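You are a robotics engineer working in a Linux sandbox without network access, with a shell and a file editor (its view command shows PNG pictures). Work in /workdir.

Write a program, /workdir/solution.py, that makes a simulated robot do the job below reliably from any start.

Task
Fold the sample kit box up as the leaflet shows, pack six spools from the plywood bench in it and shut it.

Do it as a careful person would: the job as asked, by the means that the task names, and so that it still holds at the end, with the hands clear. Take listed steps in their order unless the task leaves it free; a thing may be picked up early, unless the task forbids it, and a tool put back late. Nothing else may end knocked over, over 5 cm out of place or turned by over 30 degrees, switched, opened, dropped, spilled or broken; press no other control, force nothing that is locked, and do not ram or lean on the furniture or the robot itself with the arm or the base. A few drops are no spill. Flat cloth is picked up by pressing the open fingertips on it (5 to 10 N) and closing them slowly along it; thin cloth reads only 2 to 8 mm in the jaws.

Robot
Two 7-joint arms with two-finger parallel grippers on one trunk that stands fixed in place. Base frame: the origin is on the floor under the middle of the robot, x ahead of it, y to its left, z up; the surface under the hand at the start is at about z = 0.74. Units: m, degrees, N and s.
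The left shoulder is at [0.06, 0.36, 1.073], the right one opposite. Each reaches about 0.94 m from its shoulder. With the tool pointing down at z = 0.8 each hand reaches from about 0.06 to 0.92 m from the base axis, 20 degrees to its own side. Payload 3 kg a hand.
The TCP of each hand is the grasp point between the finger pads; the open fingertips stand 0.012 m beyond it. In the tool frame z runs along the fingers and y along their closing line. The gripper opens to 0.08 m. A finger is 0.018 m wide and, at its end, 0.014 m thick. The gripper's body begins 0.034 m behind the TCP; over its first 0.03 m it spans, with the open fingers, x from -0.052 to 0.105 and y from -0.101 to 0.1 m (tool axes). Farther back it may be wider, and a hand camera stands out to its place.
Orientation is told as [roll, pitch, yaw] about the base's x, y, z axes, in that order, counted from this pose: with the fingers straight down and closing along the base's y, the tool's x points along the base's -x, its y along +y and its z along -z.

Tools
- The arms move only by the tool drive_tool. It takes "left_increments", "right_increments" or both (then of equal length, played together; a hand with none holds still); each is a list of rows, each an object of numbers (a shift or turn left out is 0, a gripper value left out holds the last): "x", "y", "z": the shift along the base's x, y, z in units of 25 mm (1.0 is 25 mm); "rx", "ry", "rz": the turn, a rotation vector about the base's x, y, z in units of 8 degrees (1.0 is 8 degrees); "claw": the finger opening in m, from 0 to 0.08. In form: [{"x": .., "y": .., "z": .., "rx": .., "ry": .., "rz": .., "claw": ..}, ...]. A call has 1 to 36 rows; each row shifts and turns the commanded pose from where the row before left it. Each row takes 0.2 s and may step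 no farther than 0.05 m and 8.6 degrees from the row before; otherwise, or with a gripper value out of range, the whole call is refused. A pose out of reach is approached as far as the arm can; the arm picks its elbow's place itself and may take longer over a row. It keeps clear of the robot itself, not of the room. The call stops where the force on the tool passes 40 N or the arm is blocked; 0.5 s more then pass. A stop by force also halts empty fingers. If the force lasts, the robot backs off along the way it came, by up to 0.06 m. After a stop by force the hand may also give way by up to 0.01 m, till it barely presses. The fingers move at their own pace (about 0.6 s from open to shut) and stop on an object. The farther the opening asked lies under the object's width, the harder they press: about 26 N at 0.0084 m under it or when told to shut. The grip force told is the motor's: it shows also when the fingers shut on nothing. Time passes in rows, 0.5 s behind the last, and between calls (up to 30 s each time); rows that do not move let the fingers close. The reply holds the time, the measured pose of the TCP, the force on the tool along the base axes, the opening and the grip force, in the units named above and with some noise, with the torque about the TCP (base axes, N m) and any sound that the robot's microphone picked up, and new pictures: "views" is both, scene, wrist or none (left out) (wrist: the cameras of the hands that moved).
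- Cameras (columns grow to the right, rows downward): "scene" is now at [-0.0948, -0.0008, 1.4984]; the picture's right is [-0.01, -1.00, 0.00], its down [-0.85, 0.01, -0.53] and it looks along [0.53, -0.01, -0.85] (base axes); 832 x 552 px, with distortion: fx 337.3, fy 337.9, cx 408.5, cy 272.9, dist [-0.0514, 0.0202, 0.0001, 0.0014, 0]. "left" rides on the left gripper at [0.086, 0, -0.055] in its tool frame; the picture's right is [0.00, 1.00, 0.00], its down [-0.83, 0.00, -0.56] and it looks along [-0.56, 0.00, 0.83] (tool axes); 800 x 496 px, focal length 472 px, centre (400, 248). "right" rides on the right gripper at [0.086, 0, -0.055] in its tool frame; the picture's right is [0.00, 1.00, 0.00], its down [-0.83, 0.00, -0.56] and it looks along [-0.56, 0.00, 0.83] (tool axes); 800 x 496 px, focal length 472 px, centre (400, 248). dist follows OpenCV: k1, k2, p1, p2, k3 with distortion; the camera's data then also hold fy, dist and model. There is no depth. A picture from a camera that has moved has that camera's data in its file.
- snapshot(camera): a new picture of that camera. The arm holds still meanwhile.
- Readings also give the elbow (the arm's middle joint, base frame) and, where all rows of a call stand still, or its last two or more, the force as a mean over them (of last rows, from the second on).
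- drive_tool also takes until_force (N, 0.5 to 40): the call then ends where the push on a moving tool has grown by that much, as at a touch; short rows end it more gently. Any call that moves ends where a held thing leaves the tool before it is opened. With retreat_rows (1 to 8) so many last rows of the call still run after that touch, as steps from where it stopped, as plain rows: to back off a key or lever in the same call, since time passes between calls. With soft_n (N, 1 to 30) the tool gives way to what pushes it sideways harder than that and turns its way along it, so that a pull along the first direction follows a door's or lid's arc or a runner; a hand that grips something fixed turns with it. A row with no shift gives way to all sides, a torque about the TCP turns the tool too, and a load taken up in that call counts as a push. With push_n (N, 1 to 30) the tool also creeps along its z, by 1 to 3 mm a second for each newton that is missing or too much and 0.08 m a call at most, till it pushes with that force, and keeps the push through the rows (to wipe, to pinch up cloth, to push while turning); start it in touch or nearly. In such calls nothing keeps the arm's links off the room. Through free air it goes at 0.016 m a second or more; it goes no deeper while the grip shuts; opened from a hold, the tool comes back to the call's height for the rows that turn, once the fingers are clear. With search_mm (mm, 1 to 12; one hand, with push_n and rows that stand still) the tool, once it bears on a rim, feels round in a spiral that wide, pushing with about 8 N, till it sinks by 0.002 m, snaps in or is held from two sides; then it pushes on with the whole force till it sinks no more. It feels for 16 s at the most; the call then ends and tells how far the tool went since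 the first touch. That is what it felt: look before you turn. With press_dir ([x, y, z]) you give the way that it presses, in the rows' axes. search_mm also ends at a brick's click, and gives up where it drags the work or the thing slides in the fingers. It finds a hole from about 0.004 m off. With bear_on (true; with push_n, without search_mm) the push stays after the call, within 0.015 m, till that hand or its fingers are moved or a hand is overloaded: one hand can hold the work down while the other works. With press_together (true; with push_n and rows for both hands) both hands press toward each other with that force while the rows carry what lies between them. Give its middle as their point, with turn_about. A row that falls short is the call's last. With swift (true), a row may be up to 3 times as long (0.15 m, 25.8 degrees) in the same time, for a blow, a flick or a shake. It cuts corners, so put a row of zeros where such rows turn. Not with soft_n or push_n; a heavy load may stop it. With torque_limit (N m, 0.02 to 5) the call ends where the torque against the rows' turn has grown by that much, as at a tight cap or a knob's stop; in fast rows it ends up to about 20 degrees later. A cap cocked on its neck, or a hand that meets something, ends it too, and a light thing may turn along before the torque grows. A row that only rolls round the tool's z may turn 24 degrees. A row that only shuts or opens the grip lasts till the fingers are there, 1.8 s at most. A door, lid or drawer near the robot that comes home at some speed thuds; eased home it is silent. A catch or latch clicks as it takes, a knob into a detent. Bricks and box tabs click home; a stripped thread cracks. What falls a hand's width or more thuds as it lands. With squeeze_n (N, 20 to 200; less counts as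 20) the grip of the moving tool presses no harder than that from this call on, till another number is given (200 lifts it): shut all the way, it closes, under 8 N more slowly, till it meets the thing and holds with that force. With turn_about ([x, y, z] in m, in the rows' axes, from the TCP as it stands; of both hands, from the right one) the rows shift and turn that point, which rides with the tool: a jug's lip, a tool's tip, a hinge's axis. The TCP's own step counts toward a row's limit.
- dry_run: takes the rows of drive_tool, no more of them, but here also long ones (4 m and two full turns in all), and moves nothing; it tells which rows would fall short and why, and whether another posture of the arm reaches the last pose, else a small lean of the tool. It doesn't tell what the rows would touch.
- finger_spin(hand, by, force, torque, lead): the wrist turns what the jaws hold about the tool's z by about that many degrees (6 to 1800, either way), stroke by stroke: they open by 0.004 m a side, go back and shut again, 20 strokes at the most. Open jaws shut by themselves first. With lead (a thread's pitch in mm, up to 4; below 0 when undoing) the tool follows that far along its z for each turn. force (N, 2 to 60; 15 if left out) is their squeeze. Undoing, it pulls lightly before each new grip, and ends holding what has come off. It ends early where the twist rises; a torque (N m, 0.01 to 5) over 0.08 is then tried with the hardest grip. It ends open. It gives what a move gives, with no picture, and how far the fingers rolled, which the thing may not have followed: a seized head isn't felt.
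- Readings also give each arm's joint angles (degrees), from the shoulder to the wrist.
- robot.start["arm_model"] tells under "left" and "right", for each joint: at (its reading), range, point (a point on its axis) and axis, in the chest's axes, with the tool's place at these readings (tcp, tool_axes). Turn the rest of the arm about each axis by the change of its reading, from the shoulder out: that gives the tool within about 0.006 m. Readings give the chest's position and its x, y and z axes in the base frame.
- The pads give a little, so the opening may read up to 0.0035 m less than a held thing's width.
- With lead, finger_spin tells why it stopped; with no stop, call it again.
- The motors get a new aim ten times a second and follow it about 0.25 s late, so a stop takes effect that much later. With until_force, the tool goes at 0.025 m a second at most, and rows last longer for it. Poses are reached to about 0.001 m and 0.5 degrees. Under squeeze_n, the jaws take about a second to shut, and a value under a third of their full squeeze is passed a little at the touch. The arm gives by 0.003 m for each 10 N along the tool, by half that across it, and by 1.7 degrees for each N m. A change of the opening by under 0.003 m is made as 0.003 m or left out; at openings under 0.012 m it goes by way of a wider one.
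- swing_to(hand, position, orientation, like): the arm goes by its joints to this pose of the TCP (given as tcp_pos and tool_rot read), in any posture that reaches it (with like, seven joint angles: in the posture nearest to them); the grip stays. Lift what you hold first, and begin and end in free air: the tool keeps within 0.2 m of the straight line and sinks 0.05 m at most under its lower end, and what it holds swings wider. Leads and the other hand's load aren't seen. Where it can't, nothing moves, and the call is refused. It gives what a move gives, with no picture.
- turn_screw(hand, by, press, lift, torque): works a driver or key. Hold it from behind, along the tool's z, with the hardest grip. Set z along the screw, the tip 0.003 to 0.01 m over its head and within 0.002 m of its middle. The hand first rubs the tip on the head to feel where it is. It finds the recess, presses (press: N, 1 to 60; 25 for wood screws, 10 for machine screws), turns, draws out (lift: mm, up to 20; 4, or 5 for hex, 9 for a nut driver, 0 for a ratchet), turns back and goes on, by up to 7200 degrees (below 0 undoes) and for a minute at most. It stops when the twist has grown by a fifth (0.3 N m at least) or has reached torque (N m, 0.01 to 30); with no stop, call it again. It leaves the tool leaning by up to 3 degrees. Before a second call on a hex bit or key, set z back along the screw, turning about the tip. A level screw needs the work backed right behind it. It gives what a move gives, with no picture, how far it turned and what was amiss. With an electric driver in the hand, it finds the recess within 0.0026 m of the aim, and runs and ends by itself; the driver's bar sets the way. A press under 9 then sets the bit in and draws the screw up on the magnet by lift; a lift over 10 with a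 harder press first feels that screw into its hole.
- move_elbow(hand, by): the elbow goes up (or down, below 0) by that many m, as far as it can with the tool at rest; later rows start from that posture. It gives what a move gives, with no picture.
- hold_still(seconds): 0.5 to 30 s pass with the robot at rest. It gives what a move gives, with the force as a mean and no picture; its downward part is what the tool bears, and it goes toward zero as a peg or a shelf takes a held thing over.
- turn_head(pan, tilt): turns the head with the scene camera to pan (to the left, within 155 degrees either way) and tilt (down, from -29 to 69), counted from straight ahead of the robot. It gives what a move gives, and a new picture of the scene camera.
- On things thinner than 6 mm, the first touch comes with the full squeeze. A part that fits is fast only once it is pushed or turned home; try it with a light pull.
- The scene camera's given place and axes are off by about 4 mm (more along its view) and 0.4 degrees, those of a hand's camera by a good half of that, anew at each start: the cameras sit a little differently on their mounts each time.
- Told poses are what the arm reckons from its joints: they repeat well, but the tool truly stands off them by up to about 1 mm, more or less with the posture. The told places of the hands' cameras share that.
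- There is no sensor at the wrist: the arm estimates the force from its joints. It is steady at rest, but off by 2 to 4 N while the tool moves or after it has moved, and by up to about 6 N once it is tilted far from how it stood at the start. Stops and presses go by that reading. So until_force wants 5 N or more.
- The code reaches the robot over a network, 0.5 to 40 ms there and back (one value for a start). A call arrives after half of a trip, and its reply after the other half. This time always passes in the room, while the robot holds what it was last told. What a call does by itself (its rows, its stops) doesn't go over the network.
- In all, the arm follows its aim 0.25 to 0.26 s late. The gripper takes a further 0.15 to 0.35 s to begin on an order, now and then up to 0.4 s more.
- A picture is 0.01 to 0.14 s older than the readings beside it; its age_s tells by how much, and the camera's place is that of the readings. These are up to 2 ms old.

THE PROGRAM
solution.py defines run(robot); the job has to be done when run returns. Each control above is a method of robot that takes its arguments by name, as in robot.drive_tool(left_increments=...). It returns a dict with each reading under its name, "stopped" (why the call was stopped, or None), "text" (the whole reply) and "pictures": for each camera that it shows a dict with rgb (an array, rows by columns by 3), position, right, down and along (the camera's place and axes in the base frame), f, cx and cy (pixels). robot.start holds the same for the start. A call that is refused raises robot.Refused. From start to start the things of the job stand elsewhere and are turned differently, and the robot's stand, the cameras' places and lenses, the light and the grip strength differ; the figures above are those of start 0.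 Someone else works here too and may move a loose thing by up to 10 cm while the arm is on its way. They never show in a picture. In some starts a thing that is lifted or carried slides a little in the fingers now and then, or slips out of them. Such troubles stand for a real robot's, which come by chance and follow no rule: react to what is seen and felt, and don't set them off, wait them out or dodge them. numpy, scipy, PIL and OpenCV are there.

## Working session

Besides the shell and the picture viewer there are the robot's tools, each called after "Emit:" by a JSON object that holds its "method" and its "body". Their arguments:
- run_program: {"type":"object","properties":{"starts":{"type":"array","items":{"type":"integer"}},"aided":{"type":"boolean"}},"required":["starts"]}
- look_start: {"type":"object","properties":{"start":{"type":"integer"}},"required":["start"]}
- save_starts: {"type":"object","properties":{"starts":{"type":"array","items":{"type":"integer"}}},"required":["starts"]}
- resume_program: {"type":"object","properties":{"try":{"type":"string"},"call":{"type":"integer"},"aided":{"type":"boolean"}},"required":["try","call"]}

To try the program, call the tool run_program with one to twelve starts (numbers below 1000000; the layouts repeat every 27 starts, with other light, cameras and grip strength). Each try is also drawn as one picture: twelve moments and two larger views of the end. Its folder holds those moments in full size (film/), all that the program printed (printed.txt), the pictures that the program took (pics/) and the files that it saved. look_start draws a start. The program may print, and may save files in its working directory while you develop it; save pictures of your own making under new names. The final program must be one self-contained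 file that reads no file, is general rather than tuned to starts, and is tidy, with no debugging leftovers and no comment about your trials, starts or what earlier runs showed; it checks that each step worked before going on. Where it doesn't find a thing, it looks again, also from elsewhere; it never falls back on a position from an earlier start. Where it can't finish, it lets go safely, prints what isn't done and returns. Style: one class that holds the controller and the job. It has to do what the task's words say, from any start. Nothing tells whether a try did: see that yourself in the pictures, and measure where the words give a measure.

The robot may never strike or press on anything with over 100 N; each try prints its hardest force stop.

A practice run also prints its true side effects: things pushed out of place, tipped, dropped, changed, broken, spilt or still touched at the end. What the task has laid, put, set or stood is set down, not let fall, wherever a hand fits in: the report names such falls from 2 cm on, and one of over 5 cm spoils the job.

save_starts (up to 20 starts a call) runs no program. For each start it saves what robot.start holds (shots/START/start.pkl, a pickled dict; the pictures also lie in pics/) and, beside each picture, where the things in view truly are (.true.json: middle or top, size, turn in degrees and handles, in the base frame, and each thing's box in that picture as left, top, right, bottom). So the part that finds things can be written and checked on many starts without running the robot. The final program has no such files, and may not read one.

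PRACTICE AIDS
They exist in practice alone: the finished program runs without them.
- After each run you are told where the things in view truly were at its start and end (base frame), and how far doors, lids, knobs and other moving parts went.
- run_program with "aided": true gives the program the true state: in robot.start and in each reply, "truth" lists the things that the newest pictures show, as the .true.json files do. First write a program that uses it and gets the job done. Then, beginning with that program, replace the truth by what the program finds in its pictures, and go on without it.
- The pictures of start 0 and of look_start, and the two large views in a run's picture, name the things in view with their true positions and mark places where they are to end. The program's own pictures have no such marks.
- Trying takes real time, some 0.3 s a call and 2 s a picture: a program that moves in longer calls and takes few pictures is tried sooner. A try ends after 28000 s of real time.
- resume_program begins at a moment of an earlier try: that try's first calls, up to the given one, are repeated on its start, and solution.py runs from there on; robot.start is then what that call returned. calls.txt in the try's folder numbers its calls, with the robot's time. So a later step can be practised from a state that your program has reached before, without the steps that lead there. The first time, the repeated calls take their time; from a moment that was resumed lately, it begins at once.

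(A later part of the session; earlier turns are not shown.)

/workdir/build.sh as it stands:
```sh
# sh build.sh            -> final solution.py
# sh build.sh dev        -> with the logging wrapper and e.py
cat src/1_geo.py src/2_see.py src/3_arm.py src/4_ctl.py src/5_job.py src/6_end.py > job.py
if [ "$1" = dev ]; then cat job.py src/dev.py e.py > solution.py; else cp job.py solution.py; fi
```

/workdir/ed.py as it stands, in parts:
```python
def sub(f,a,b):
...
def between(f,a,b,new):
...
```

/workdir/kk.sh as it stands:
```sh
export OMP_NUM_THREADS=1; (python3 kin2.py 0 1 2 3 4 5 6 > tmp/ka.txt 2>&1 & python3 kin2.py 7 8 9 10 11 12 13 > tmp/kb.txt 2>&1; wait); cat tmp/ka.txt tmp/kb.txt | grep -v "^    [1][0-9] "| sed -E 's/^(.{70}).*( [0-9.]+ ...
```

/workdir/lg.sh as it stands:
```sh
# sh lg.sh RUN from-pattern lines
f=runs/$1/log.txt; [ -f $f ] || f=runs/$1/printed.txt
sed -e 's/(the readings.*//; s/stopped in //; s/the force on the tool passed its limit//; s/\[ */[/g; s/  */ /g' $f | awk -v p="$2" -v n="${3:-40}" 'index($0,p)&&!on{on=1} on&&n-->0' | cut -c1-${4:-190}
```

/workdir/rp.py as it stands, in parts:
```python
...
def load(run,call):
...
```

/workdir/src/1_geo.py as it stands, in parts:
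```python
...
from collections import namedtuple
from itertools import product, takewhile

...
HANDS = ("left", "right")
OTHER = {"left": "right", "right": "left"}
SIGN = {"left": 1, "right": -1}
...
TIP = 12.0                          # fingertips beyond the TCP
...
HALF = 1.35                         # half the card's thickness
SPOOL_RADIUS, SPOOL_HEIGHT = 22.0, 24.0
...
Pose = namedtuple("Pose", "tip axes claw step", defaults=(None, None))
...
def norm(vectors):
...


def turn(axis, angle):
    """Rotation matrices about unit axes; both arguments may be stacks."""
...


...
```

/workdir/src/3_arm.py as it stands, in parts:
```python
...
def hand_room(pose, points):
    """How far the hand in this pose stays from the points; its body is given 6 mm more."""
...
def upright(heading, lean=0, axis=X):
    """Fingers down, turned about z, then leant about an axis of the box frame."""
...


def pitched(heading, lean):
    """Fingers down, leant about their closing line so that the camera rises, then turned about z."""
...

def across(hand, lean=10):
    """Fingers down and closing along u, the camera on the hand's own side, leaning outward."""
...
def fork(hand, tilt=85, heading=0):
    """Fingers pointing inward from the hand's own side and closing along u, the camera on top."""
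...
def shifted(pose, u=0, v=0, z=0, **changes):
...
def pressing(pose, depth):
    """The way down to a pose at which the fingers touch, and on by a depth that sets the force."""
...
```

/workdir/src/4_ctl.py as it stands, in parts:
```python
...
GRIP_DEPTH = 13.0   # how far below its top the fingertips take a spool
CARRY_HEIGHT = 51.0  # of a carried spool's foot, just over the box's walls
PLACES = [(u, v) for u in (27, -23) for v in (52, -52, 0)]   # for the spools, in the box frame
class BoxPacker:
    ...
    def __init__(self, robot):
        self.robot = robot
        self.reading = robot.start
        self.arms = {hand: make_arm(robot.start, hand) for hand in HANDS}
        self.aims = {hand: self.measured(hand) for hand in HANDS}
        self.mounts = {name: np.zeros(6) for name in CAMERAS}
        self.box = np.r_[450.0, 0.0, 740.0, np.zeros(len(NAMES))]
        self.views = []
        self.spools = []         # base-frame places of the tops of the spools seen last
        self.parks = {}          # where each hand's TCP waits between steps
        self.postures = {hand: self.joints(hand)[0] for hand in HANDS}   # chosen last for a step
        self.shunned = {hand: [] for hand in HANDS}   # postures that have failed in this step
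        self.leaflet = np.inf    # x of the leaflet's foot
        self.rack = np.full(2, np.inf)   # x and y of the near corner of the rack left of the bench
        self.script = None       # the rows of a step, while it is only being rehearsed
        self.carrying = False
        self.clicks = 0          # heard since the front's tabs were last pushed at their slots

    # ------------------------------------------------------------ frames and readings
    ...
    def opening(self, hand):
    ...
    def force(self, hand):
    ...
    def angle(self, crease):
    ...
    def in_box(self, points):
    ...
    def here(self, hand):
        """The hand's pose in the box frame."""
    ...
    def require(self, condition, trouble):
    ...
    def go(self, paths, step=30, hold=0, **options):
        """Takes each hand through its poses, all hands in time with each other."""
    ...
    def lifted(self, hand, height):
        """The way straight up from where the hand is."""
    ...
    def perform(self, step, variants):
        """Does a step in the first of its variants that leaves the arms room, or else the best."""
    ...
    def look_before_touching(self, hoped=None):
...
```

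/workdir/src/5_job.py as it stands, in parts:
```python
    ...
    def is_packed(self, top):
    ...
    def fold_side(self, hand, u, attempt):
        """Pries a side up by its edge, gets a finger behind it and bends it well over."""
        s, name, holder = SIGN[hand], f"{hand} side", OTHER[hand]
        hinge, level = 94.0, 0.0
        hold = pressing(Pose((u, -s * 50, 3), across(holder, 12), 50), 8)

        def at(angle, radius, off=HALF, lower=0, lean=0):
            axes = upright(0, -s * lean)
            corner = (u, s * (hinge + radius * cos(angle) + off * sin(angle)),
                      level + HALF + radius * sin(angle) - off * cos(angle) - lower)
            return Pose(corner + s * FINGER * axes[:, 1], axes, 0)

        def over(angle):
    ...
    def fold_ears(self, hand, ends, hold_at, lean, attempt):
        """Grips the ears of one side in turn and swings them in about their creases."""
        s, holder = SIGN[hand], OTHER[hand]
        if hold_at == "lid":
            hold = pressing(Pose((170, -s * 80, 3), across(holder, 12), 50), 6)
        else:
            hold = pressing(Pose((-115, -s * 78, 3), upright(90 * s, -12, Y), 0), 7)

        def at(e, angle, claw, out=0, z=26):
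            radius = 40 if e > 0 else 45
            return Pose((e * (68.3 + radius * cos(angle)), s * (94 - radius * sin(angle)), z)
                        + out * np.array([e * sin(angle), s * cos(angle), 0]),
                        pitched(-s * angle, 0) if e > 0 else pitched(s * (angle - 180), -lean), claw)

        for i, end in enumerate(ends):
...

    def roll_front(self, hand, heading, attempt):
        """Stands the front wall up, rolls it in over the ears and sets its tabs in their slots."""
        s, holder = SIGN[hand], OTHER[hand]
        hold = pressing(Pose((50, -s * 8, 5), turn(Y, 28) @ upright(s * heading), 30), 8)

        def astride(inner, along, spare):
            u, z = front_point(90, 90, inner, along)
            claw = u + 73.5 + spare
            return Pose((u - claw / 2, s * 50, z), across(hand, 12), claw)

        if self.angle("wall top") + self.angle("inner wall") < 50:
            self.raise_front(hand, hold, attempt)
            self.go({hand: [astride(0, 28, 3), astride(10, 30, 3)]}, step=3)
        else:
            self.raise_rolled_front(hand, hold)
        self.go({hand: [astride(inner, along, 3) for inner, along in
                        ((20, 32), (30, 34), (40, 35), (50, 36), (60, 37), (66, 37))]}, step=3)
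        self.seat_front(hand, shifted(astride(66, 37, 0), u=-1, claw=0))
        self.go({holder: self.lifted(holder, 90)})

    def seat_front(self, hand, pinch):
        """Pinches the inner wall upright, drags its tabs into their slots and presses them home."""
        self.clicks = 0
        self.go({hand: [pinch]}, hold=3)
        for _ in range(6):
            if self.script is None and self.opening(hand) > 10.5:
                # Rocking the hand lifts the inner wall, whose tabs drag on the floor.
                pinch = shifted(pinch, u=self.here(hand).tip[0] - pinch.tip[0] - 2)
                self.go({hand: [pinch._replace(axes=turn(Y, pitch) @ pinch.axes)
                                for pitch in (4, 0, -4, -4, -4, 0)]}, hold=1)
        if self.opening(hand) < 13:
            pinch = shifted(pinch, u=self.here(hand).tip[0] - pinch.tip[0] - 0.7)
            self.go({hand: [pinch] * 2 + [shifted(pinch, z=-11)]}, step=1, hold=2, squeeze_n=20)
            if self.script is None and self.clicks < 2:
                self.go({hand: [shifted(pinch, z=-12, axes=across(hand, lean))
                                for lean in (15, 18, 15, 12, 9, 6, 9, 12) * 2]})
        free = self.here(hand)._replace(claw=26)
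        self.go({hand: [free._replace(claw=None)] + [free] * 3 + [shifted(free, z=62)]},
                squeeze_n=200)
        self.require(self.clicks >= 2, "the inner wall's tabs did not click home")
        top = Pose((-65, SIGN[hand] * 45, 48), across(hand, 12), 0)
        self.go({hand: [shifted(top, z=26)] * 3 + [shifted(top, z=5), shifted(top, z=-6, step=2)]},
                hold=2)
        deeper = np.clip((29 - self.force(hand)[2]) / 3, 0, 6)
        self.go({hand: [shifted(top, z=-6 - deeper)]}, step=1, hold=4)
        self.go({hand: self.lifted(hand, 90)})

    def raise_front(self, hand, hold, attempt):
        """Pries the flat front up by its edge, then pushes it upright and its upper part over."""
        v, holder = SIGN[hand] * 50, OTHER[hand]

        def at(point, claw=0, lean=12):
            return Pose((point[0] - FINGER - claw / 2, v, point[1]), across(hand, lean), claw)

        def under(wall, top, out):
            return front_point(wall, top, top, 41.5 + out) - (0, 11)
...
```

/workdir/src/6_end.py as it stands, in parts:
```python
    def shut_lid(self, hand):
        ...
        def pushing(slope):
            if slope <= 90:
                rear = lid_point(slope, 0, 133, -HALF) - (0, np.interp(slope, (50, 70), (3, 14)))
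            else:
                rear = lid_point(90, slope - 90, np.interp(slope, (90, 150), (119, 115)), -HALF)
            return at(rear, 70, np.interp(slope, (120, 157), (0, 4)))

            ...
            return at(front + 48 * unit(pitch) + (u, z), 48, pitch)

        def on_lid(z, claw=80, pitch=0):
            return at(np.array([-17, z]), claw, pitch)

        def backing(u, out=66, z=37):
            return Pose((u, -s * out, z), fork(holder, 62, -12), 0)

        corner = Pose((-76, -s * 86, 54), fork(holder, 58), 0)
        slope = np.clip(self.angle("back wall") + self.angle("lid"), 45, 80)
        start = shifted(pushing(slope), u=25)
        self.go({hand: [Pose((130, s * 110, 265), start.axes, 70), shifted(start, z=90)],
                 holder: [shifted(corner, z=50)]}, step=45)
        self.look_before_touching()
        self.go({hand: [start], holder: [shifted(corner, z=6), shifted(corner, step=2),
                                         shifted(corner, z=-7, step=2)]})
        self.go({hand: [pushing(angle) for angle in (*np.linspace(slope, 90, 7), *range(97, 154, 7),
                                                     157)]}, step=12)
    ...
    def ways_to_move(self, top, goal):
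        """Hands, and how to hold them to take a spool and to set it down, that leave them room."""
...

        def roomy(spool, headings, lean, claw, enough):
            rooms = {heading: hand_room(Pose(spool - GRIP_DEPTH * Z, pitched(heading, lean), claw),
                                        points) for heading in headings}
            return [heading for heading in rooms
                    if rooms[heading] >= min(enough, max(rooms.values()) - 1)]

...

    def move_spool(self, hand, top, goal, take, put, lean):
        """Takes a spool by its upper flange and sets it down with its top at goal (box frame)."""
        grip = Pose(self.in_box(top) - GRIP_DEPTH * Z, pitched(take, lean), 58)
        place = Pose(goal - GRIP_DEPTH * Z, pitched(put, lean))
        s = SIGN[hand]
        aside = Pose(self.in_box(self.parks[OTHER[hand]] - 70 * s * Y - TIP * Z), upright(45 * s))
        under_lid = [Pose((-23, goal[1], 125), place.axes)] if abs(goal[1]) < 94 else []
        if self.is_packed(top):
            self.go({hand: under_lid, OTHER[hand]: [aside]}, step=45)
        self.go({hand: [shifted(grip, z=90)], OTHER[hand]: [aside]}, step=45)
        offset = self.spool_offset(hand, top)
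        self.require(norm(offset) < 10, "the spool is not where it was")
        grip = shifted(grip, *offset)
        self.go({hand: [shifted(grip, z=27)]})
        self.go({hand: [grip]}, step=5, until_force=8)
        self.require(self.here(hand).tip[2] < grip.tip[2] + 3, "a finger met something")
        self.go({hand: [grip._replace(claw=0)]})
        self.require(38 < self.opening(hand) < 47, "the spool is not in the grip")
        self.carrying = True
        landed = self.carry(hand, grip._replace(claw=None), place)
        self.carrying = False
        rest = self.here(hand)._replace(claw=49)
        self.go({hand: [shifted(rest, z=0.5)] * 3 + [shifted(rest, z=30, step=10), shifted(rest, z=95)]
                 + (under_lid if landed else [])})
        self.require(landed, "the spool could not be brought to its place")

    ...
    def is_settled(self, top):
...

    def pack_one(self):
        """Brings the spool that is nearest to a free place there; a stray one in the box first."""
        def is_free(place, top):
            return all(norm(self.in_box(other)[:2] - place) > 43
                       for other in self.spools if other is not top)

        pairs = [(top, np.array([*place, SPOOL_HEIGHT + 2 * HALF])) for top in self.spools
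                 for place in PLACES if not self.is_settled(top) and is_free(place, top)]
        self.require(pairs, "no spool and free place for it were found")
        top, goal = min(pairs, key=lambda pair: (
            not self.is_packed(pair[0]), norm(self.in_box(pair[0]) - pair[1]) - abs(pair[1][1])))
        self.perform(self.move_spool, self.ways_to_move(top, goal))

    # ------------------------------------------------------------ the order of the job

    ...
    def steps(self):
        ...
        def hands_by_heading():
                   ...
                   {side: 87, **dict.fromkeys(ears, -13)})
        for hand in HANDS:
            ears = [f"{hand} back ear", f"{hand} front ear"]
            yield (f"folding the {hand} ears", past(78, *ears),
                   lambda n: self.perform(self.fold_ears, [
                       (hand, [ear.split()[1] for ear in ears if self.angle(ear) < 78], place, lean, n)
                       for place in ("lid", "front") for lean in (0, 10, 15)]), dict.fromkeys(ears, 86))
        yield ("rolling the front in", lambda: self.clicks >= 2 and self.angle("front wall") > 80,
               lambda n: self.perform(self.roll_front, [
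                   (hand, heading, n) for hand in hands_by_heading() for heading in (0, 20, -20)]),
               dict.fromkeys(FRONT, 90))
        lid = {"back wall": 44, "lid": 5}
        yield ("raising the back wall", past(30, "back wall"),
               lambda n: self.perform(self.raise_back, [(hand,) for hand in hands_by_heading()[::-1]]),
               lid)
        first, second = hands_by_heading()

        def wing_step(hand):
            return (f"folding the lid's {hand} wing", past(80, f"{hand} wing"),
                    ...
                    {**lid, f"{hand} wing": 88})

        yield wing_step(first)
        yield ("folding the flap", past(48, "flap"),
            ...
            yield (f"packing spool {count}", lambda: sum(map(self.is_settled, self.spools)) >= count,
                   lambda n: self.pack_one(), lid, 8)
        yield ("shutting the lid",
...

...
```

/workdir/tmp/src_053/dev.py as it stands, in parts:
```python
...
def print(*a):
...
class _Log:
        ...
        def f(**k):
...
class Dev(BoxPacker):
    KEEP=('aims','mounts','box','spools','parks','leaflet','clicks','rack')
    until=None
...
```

```bash
cd /workdir && sh build.sh dev && time sh kk.sh; nproc
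```

```text
== fold_side 14 [15. 15. 15. 15. 15. 15. 
== face_box 112 [25. 25. 25. 25. 25. 25. 
== fold_ears 14 [17. 21. 25. 25. 25. 25. 
== roll_front 7 [-0. 18. 18. 18. 18. 18. 
    -0 #2 r0,0,:-0 r20,0,:-2 r-20,0,:-0 l0,0,:-0 l20,0,:-4 l-20,0,:-2 6.6s | l rack 6 @7% d114 | r q2 0 @33% d103 | arms -0 @64% 6/6
== raise_back 7 [25. 25. 25. 25. 25. 25. 
== fold_wing 14 [-12.   1.   5.  13.  21.
   -12 #5 r40,0,:-49 r30,0,:-27 r20,0,:-12 3.7s | l reach 30 @12% d81 | r leaf -12 @25% d177 | arms 53 @20% 9/5
     1 #2 r40,0,:-33 r30,0,:-10 r20,0,:1 2.7s | l q2 24 @29% d67 | r leaf 1 @22% d191 | arms 59 @19% 9/5
     5 #6 r40,0,:-30 r30,0,:-5 r20,0,:5 3.6s | l reach 30 @11% d69 | r leaf 5 @23% d155 | arms 72 @58% 9/10
== fold_flap 7 [25. 25. 25. 25. 25. 25. 
== move_spool 42 [12. 15. 15. 18. 18. 20. 
== shut_lid 7 [12. 12. 12. 12. 12. 12. 
== fold_side 14 [15. 15. 15. 15. 15. 15. 
== face_box 112 [24. 25. 25. 25. 25. 25. 
== fold_ears 14 [12. 20. 25. 25. 25. 25. 
== roll_front 7 [18. 18. 18. 18. 18. 18. 
== raise_back 7 [25. 25. 25. 25. 25. 25. 
== fold_wing 14 [-9. 11. 13. 17. 18. 25. 
    -9 #13 l40,0,:-318 l30,0,:-23 l20,0,:-9 3.5s | l leaf -9 @26% d107 | r reach 30 @93% d77 | arms 72 @59% 10/9
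== fold_flap 7 [18. 25. 25. 25. 25. 25. 
== move_spool 42 [15. 20. 20. 21. 21. 22. 
== shut_lid 7 [12. 12. 12. 12. 12. 12. 
2
real	3m28.479s
user	6m36.952s
sys	0m4.331s
```

```bash
cd /workdir && python3 - <<'E'
import json
for i in range(14):
    T=json.load(open('shots/%d/pics/000_scene.true.json'%i))['things']
    print(i,[(x['name'],x.get('centre') or x.get('top'),x.get('size'),x.get('yaw')) for x in T if 'leaf' in x['name'] or x['name']=='sample kit box'])
print({x['name'] for x in T})
E
ls shots shots/5/pics
```

```text
0 [('sample kit box', [0.395, -0.022, 0.741], [0.188, 0.143, 0.003], -84.0)]
1 [('sample kit box', [0.498, 0.046, 0.741], [0.188, 0.143, 0.003], -83.0)]
2 [('sample kit box', [0.486, -0.128, 0.741], [0.188, 0.143, 0.003], -74.0)]
3 [('sample kit box', [0.493, 0.03, 0.741], [0.188, 0.143, 0.003], -88.0)]
4 [('sample kit box', [0.399, -0.04, 0.741], [0.188, 0.143, 0.003], -86.0), ('box leaflet', [0.782, -0.044, 0.873], [0.42, 0.193, 0.265], -90.0)]
5 [('sample kit box', [0.418, 0.0, 0.741], [0.188, 0.143, 0.003], -70.0)]
6 [('sample kit box', [0.375, 0.012, 0.741], [0.188, 0.143, 0.003], -75.0), ('box leaflet', [0.789, -0.03, 0.873], [0.42, 0.193, 0.265], -90.0)]
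7 [('sample kit box', [0.576, 0.013, 0.741], [0.188, 0.143, 0.003], -85.0)]
8 [('sample kit box', [0.466, -0.116, 0.741], [0.188, 0.143, 0.003], -97.0)]
9 [('sample kit box', [0.446, -0.106, 0.741], [0.188, 0.143, 0.003], -87.0)]
10 [('sample kit box', [0.421, -0.043, 0.741], [0.188, 0.143, 0.003], -98.0)]
11 [('sample kit box', [0.38, -0.089, 0.741], [0.188, 0.143, 0.003], -79.0)]
12 [('sample kit box', [0.428, -0.055, 0.741], [0.188, 0.143, 0.003], -103.0)]
13 [('sample kit box', [0.495, 0.022, 0.741], [0.188, 0.143, 0.003], -109.0)]
{'sample kit box inside', 'sample kit box left side', 'sample kit box front wall', 'sample kit box right lid wing', 'sample kit box inner wall', 'spool', 'sample kit box wall top', 'sample kit box right back ear', 'sample kit box left front ear', 'sample kit box left back ear', 'sample kit box'}
shots:
0
1
10
11
12
13
2
3
4
5
6
7
8
9

shots/5/pics:
000_left.json
000_left.png
000_left.true.json
000_right.json
000_right.png
000_right.true.json
000_scene.json
000_scene.png
000_scene.true.json
```

View /workdir/shots/5/pics/000_scene.png

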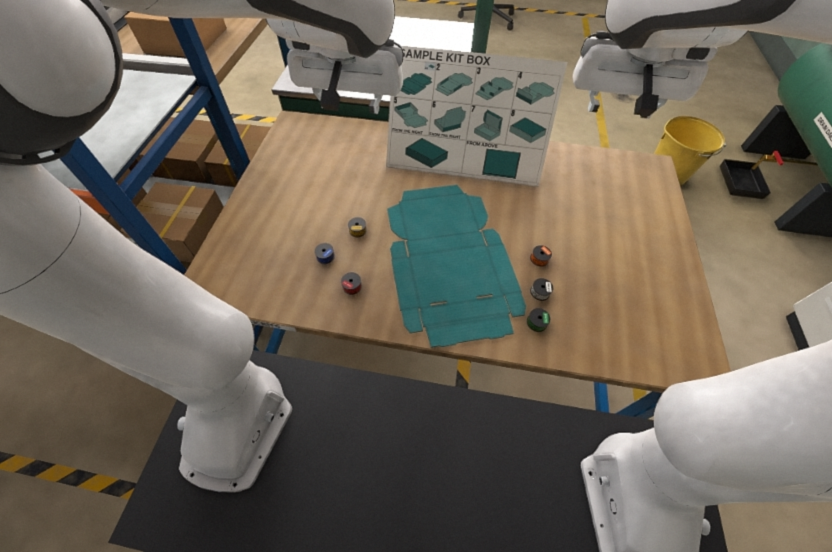

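```bash
cd /workdir && cat > tmp/lf.py <<'E'
import pickle,glob,numpy as np
for d in sorted(glob.glob('runs/053_start*')):
    L=pickle.load(open(d+'/log.pkl','rb')); st=pickle.load(open(sorted(glob.glob(d+'/state_*.pkl'),key=lambda f:int(f.split('_')[-1][:-4]))[0],'rb'))
    lf=None
    for n,name,k,r in L:
        T=r.get('truth') or []
        if isinstance(T,dict): T=T.get('things',[])
        for x in T:
            if 'leaflet' in x['name']: lf=x
        if lf: break
    if lf: print(d,'foot %.0f est %.0f diff %.0f  y %.0f box y %.0f hd %.0f yaw %s'%(1000*lf['centre'][0]-96.5,st['leaflet'],1000*lf['centre'][0]-96.5-st['leaflet'],1000*lf['centre'][1],st['box'][1],st['box'][3],lf['yaw']))
    else: print(d,'none')
E
python3 tmp/lf.py; python3 kin2.py 5 13 2 6 all v | grep -A4 fold_wing | cut -c1-260
```

```text
runs/053_start0 none
runs/053_start1 foot 838 est 793 diff 45  y 34 box y 47 hd 7 yaw -90.0
runs/053_start11 foot 688 est 677 diff 10  y -102 box y -89 hd 11 yaw -90.0
runs/053_start12 foot 742 est 726 diff 17  y -80 box y -55 hd -13 yaw -90.0
runs/053_start13 foot 832 est 794 diff 37  y 29 box y 21 hd -19 yaw -90.0
runs/053_start2 foot 832 est 785 diff 47  y -33 box y -128 hd 16 yaw -88.0
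runs/053_start4 foot 686 est 690 diff -4  y -44 box y -40 hd 4 yaw -90.0
runs/053_start5 none
runs/053_start6 foot 692 est 671 diff 21  y -30 box y 12 hd 15 yaw -90.0
runs/053_start7 foot 882 est 869 diff 13  y 1 box y 13 hd 4 yaw -89.0
runs/053_start8 none
runs/053_start9 none
== fold_wing 8 [-12.  -9.   1.   5.  25.  25.  25.  25.]
   -12 #5 r40,0,:-49 r30,0,:-27 r20,0,:-12 4.1s | l reach 30 @12% d81[-47. -59.  96. 143.  71.  54.  17.] | r leaf -12 @25% d177[-133.  -60.  134.  104.  117.   97.   38.] | arms 53 @20% 9/5
    -9 #13 l40,0,:-318 l30,0,:-23 l20,0,:-9 3.9s | l leaf -9 @26% d107[-29.  68.  46.  89.  44.  46.  51.] | r reach 30 @93% d77[-58. -52.  86. 141.  60.  55.   6.] | arms 72 @59% 10/9
     1 #2 r40,0,:-33 r30,0,:-10 r20,0,:1 2.8s | l q2 24 @29% d67[-64. -90. 106. 104.  89.  66.  29.] | r leaf 1 @22% d191[ 22.  60. -36.  92. 104.  96.  38.] | arms 59 @19% 9/5
     5 #6 r40,0,:-30 r30,0,:-5 r20,0,:5 3.8s | l reach 30 @11% d69[-40. -36.  90. 153.  54.  36.  19.] | r leaf 5 @23% d155[-129.  -52.  135.  118.  119.   94.   32.] | arms 72 @58% 9/10
```

```bash
cd /workdir && cat ed.py && cat > tmp/e1.py <<'E'
from ed import *
# holders
sub('5',"hold = pressing(Pose((u, -s * 50, 3), across(holder, 12), 50), 8)","hold = pressing(Pose((u, -s * 50, 4), across(holder, 12), 50), 8)")
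sub('5',"hold = pressing(Pose((170, -s * 80, 3), across(holder, 12), 50), 6)","hold = pressing(Pose((170, -s * 80, 4), across(holder, 12), 50), 7)")
sub('5',"hold = pressing(Pose((-115, -s * 78, 3), upright(90 * s, -12, Y), 0), 7)","hold = pressing(Pose((-115, -s * 78, 4), upright(90 * s, -12, Y), 0), 7)")
# front
sub('5',"def roll_front(self, hand, heading, attempt):","def roll_front(self, hand, attempt):")
sub('5',"hold = pressing(Pose((50, -s * 8, 5), turn(Y, 28) @ upright(s * heading), 30), 8)","hold = pressing(Pose((50, -s * 8, 6.5), upright(0, 28, Y), 30), 8)")
sub('5',"        self.go({hand: [pinch]}, hold=3)\n","        self.go({hand: [pinch]}, hold=3, jolts=True)\n")
between('5',"        if self.opening(hand) < 13:\n","    def raise_front(",'''        pinched = self.script is not None or self.opening(hand) < 13
        if pinched:
            pinch = shifted(pinch, u=self.here(hand).tip[0] - pinch.tip[0] - 0.7)
            self.go({hand: [pinch] * 2 + [shifted(pinch, z=-11)]}, step=1, hold=2, squeeze_n=20)
            if self.script is None and self.clicks < 2:
                self.go({hand: [shifted(pinch, z=-12, axes=across(hand, lean))
                                for lean in (15, 18, 15, 12, 9, 6, 9, 12) * 2]})
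        free = self.here(hand)._replace(claw=26)
        self.go({hand: [free._replace(claw=None)] + [free] * 3 + [shifted(free, z=58 - free.tip[2])]},
                squeeze_n=200)
        self.require(pinched, "the inner wall did not come upright")
        top = Pose((-65, SIGN[hand] * 45, 48), across(hand, 12), 0)
        self.go({hand: [shifted(top, z=10)] * 4 + [shifted(top, z=5), shifted(top, z=-6, step=2)]},
                hold=2)
        deeper = np.clip((31 - self.force(hand)[2]) / 3, 0, 7)
        self.go({hand: [shifted(top, z=-6 - deeper)]}, step=1, hold=4)
        self.go({hand: [shifted(top, z=10), shifted(top, v=SIGN[hand] * 70, z=25)]})

''')
sub('5',"""        self.go({holder: self.lifted(holder, 90)})

    def seat_front""","""        self.go({holder: self.lifted(holder, 90)})
        self.require(self.clicks >= 2, "the inner wall's tabs did not click home")

    def seat_front""")
sub('6',"""               lambda n: self.perform(self.roll_front, [
                   (hand, heading, n) for hand in hands_by_heading() for heading in (0, 20, -20)]),
""","""               lambda n: self.perform(self.roll_front, [(hand, n) for hand in hands_by_heading()]),
""")
# lid
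sub('6',"np.interp(slope, (50, 70), (3, 14))","np.interp(slope, (50, 70), (7, 14))")
sub('6',"""self.angle("lid"), 45, 80)""","""self.angle("lid"), 25, 80)""")
sub('6',"corner = Pose((-76, -s * 86, 54), fork(holder, 58), 0)","corner = Pose((-76, -s * 86, 52.5), fork(holder, 58), 0)")
sub('4',"CARRY_HEIGHT = 51.0 ","CARRY_HEIGHT = 49.0 ")
E
PYTHONPATH=.:$PYTHONPATH python3 tmp/e1.py; sh lg.sh 053_start7 "rolling the front" 40 200 | head -70
```

```text
def sub(f,a,b):
    f='src/'+[x for x in __import__('os').listdir('src') if x.startswith(f)][0]
    s=open(f).read(); assert s.count(a)==1,(f,a,s.count(a)); open(f,'w').write(s.replace(a,b))
def between(f,a,b,new):
    "replace from the start of a up to (not including) b"
    f='src/'+[x for x in __import__('os').listdir('src') if x.startswith(f)][0]
    s=open(f).read(); assert s.count(a)==1,(f,a,s.count(a)); i=s.index(a); k=s.index(b,i+1) if b else len(s); open(f,'w').write(s[:i]+new+s[k:])
== rolling the front in (call 118, t218)
 roll_front['right', 0, 0] merits[17]
122 t228 L[50.1 9.2 67.6] F[-1 1 -2] o30.0 R[-182.2 -50. 79.8] F[0 -1 0] o0.0 
 fit@125 ok 235/279 [579.2 13. 741.3 4.3] err[0.2 -0. 0.3] t0
126 t233 L[50.9 8.5 5.7] F[-5 4 21] o30.0 R[-181.7 -49.7 -1. ] F[0 -1 2] o0.0 
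127 t234 (l F[-5 3 21]) R[-181.7 -49.7 -1. ] F[0 -1 2] o0.0 
128 t236 (l F[-4 3 20]) R[-178.1 -50.3 -0.7] F[-3 -1 3] o0.0 
129 t237 (l F[-4 3 20]) R[-177.7 -50.5 -0.6] F[-4 -1 0] o0.0 
130 t238 (l F[-3 2 20]) R[-177.4 -50.8 -0.8] F[-7 -1 0] o0.0 
131 t244 (l F[0 1 18]) R[-122.7 -50.3 81.2] F[-4 -1 3] o0.0 
132 t246 (l F[0 1 19]) R[-180.9 -50.8 21.7] F[1 0 -1] o0.0 
 fit@135 ok*** 102/171 [582.1 16.2 741.3 4.5] err[1.1 0.2 -0.5] t0 FW=22(22)[20/21]
136 t254 (l F[1 1 20]) R[-61.3 -50.5 49. ] F[-3 0 4] o39.6 
137 t255 (l F[1 1 19]) R[-55.4 -50.1 44.1] F[-3 0 7] o39.6 
138 t258 (l F[1 1 21]) R[-60.2 -50.5 13.5] F[3 0 3] o27.6 
139 t259 R[-62.4 -50.6 14.5] F[1 1 -2] o8.9 STOP row 2 (right hand): at 40 N 
rolling the front in: row 2 (right hand): at 40 N 
140 t262 R[-64.5 -61.9 65. ] F[0 0 -1] o19.0 
141 t267 L[73.7 4.8 50.6] F[-1 -1 0] o40.1 
142 t269 L[10.8 246.3 237.1] F[-2 1 0] o40.1 R[-23.9 -249.7 238. ] F[0 -1 -1] o19.0 
145 t274 L[16.7 246.7 237.8] F[0 -1 2] o79.9 R[-22.8 -252.4 238.2] F[0 0 -1] o79.7 
 fit@148 ok** 1117/1210 [587.1 19.6 741.3 5.1] err[1.1 -0.4 0.1] t0 FW=51(?)[64/70] TOP=53(49)[135/137] IN=56(61)[73/88]
 roll_front['right', 0, 1] merits[17]
151 t282 L[49.1 8.2 67.2] F[-1 -1 1] o29.5 R[-73.6 -50.5 94.3] F[0 -1 -2] o79.7 
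 fit@154 ok 351/404 [587.1 19.2 741.3 5. ] err[1.1 -0.8 -0. ] t0 !IN=56(61)
155 t286 L[50.6 7.6 5.7] F[-8 3 22] o29.5 R[-73.5 -49.9 25.2] F[0 0 -1] o79.7 
156 t292 (l F[-3 1 20]) R[-53.8 -50. 36.5] F[-1 1 -2] o42.0 
157 t295 (l F[-3 0 20]) R[-62.4 -50.5 12.8] F[2 0 1] o27.6 
158 t297 (l F[0 -2 18]) R[-65.7 -50.1 11.5] F[-7 -1 2] o8.9 
159 t301 (l F[0 -1 18]) R[-65.8 -50. 11.3] F[-3 -1 21] o9.1 
160 t305 (l F[-1 0 20]) R[-66. -50.2 5. ] F[1 1 8] o9.1 
161 t307 (l F[-1 -1 19]) R[-66.2 -51.2 67.3] F[0 0 -1] o26.2 
rolling the front in: the inner wall's tabs did not click home
162 t311 (l F[-2 0 20]) R[-67.2 -61.9 119.2] F[0 0 -1] o36.2 
163 t314 L[76.2 7.5 52.2] F[-2 -1 -1] o38.6 
164 t316 L[15.1 249.2 238.7] F[0 0 0] o38.6 R[-21.8 -247. 238.9] F[0 -1 -2] o36.2 
167 t321 L[21.5 249.7 237.9] F[-1 0 1] o79.9 R[-22. -248.9 237.8] F[1 -1 -1] o79.9 
 fit@170 ok*** 1053/1120 [588.6 23.1 741.3 5.7] err[0.6 0.1 -0.3] t0 FW=90(90)[160/165] TOP=90(74)[3/4] IN=91(104)[2/2]
 roll_front['right', 0, 2] merits[15]
173 t331 L[51.3 8. 67.6] F[-1 -1 0] o30.0 R[-55.1 -49.8 108. ] F[1 -1 -1] o79.9 
```

```bash
cd /workdir && cat > tmp/e2.py <<'E'
from ed import *
sub('5','''        self.clicks = 0
        self.go({hand: [pinch]}, hold=3, jolts=True)''','''        self.go({hand: [pinch]}, hold=3, jolts=True)''')
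sub('5','''        if self.angle("wall top") + self.angle("inner wall") < 50:
''','''        if self.angle("front wall") < 80:
            self.clicks = 0
        if self.angle("wall top") + self.angle("inner wall") < 50:
''')
sub('4',"# heard since the front's tabs were last pushed at their slots","# of the front's tabs, heard since that wall was last down")
between('6',"        def roomy(spool, headings, lean, claw, enough):","    def move_spool(",'''        def roomy(spool, headings, lean, claw, enough, least):
            rooms = {heading: hand_room(Pose(spool - GRIP_DEPTH * Z, pitched(heading, lean), claw),
                                        points) for heading in headings}
            wanted = np.clip(max(rooms.values()) - 1, least, enough)
            return [heading for heading in rooms if rooms[heading] >= wanted]

        ways = []
        for hand, lean in product(sorted(HANDS, key=lambda h: -SIGN[h] * start[1]), (0, 14, -14)):
            easy = -45 * SIGN[hand]
            takes = roomy(start, range(-180, 180, 15), lean, 58, 4, 1)
            puts = roomy(goal, (-135, -45, 45, 135), lean, 49, 0.5, -2) if takes else []
            for put in sorted(puts, key=lambda heading: abs(heading - easy))[:3]:
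                take = min(takes, key=lambda heading: abs(heading - put) + 0.5 * abs(heading - easy))
                ways.append((hand, top, goal, take, put, lean))
        return ways

''')
between('6',"    def pack_one(self):","    # ------------------------------------------------------------ the order",'''    def pack_one(self, attempt):
        """Brings the spool that is nearest to a free place there; a stray one in the box first."""
        def is_free(place, top):
            return all(norm(self.in_box(other)[:2] - place) > 43
                       for other in self.spools if other is not top)

        loose = [top for top in self.spools if not self.is_settled(top)]
        pairs = sorted(((top, np.array([*place, SPOOL_HEIGHT + 2 * HALF]))
                        for top, place in product(loose, PLACES) if is_free(place, top)),
                       key=lambda pair: (not self.is_packed(pair[0]),
                                         norm(self.in_box(pair[0]) - pair[1]) - abs(pair[1][1])))
        choices = list(islice(filter(None, (self.ways_to_move(*pair) for pair in pairs)), 1 + attempt))
        if choices:
            self.fetched = choices[-1][0][1]
            self.perform(self.move_spool, choices[-1])
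            return
        self.require(attempt, "no spool was seen that a hand has room to take")
        _, v, _ = self.in_box(loose[0] if loose else self.fetched)
        by = -np.sign(v) * (np.clip(170 - abs(v), 20, 110) if loose else 70)
        self.perform(self.shift_box, [(hand, by) for hand in HANDS])

    def shift_box(self, hand, by):
        """Slides the box sideways by its front wall, to uncover a spool that is under the lid."""
        wall = Pose((-68.3, 0, 32), across(hand, 10), 24)
        self.go({hand: [shifted(wall, z=60)], OTHER[hand]: [self.out_of_the_way(OTHER[hand])]}, step=45)
        self.look_before_touching()
        self.go({hand: [shifted(wall, z=20)]})
        self.go({hand: [wall]}, step=5, until_force=8)
        self.go({hand: [wall._replace(claw=0)]})
        self.require(6 < self.opening(hand) < 13, "the front wall is not in the grip")
        moved = shifted(wall, v=by)
        self.go({hand: [moved._replace(claw=0, step=5)] + [moved] * 4 + [shifted(moved, z=60)]})
        if self.script is None:
            self.box[:3] += turn(Z, self.box[3]) @ (0, by, 0)

''')
sub('6','''        s = SIGN[hand]
        aside = Pose(self.in_box(self.parks[OTHER[hand]] - 70 * s * Y - TIP * Z), upright(45 * s))
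''','''        aside = self.out_of_the_way(OTHER[hand])
''')
sub('6','''    def move_spool(self''','''    def out_of_the_way(self, hand):
        s = SIGN[hand]
        return Pose(self.in_box(self.parks[hand] + 70 * s * Y - TIP * Z), upright(-45 * s))

    def move_spool(self''')
sub('6',"lambda n: self.pack_one(), lid, 8)","self.pack_one, lid, 8)")
sub('1',"from itertools import product, takewhile","from itertools import islice, product, takewhile")
sub('4',"        self.parks = {}          #","        self.fetched = self.box[:3]   # where the spool stood that a hand last went for\n        self.parks = {}          #")
E
PYTHONPATH=.:$PYTHONPATH python3 tmp/e2.py; sed -i "s/'leaflet','clicks','rack')/'leaflet','clicks','rack','fetched')/" src/dev.py; sh build.sh dev;  time sh kk.sh
```

```text
== fold_side 14 [15. 15. 15. 15. 15. 15. 
== face_box 112 [25. 25. 25. 25. 25. 25. 
== fold_ears 14 [17. 21. 25. 25. 25. 25. 
== roll_front 7 [18. 18. 18. 18. 18. 18. 
== raise_back 7 [25. 25. 25. 25. 25. 25. 
== fold_wing 14 [-12.   1.   5.  13.  21.
   -12 #5 r40,0,:-49 r30,0,:-27 r20,0,:-12 3.4s | l reach 30 @12% d81 | r leaf -12 @25% d178 | arms 53 @20% 9/5
     1 #2 r40,0,:-33 r30,0,:-10 r20,0,:1 3.6s | l q2 24 @29% d66 | r leaf 1 @24% d111 | arms 72 @59% 9/10
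     5 #6 r40,0,:-30 r30,0,:-5 r20,0,:5 2.5s | l reach 30 @11% d69 | r leaf 5 @23% d158 | arms 72 @58% 9/10
== fold_flap 7 [25. 25. 25. 25. 25. 25. 
== move_spool 42 [12. 15. 15. 18. 18. 20. 
== shut_lid 7 [13. 13. 13. 13. 13. 13. 
== fold_side 14 [15. 15. 15. 15. 15. 15. 
== face_box 112 [24. 25. 25. 25. 25. 25. 
== fold_ears 14 [12. 20. 25. 25. 25. 25. 
== roll_front 7 [18. 18. 18. 18. 18. 18. 
== raise_back 7 [25. 25. 25. 25. 25. 25. 
== fold_wing 14 [-9. 11. 13. 17. 18. 25. 
    -9 #13 l40,0,:-318 l30,0,:-23 l20,0,:-9 2.8s | l leaf -9 @26% d107 | r reach 30 @93% d77 | arms 72 @59% 10/9
== fold_flap 7 [18. 25. 25. 25. 25. 25. 
== move_spool 42 [15. 20. 20. 21. 21. 22. 
== shut_lid 7 [13. 13. 13. 13. 13. 13. 
real	4m24.029s
user	8m32.738s
sys	0m4.927s
```

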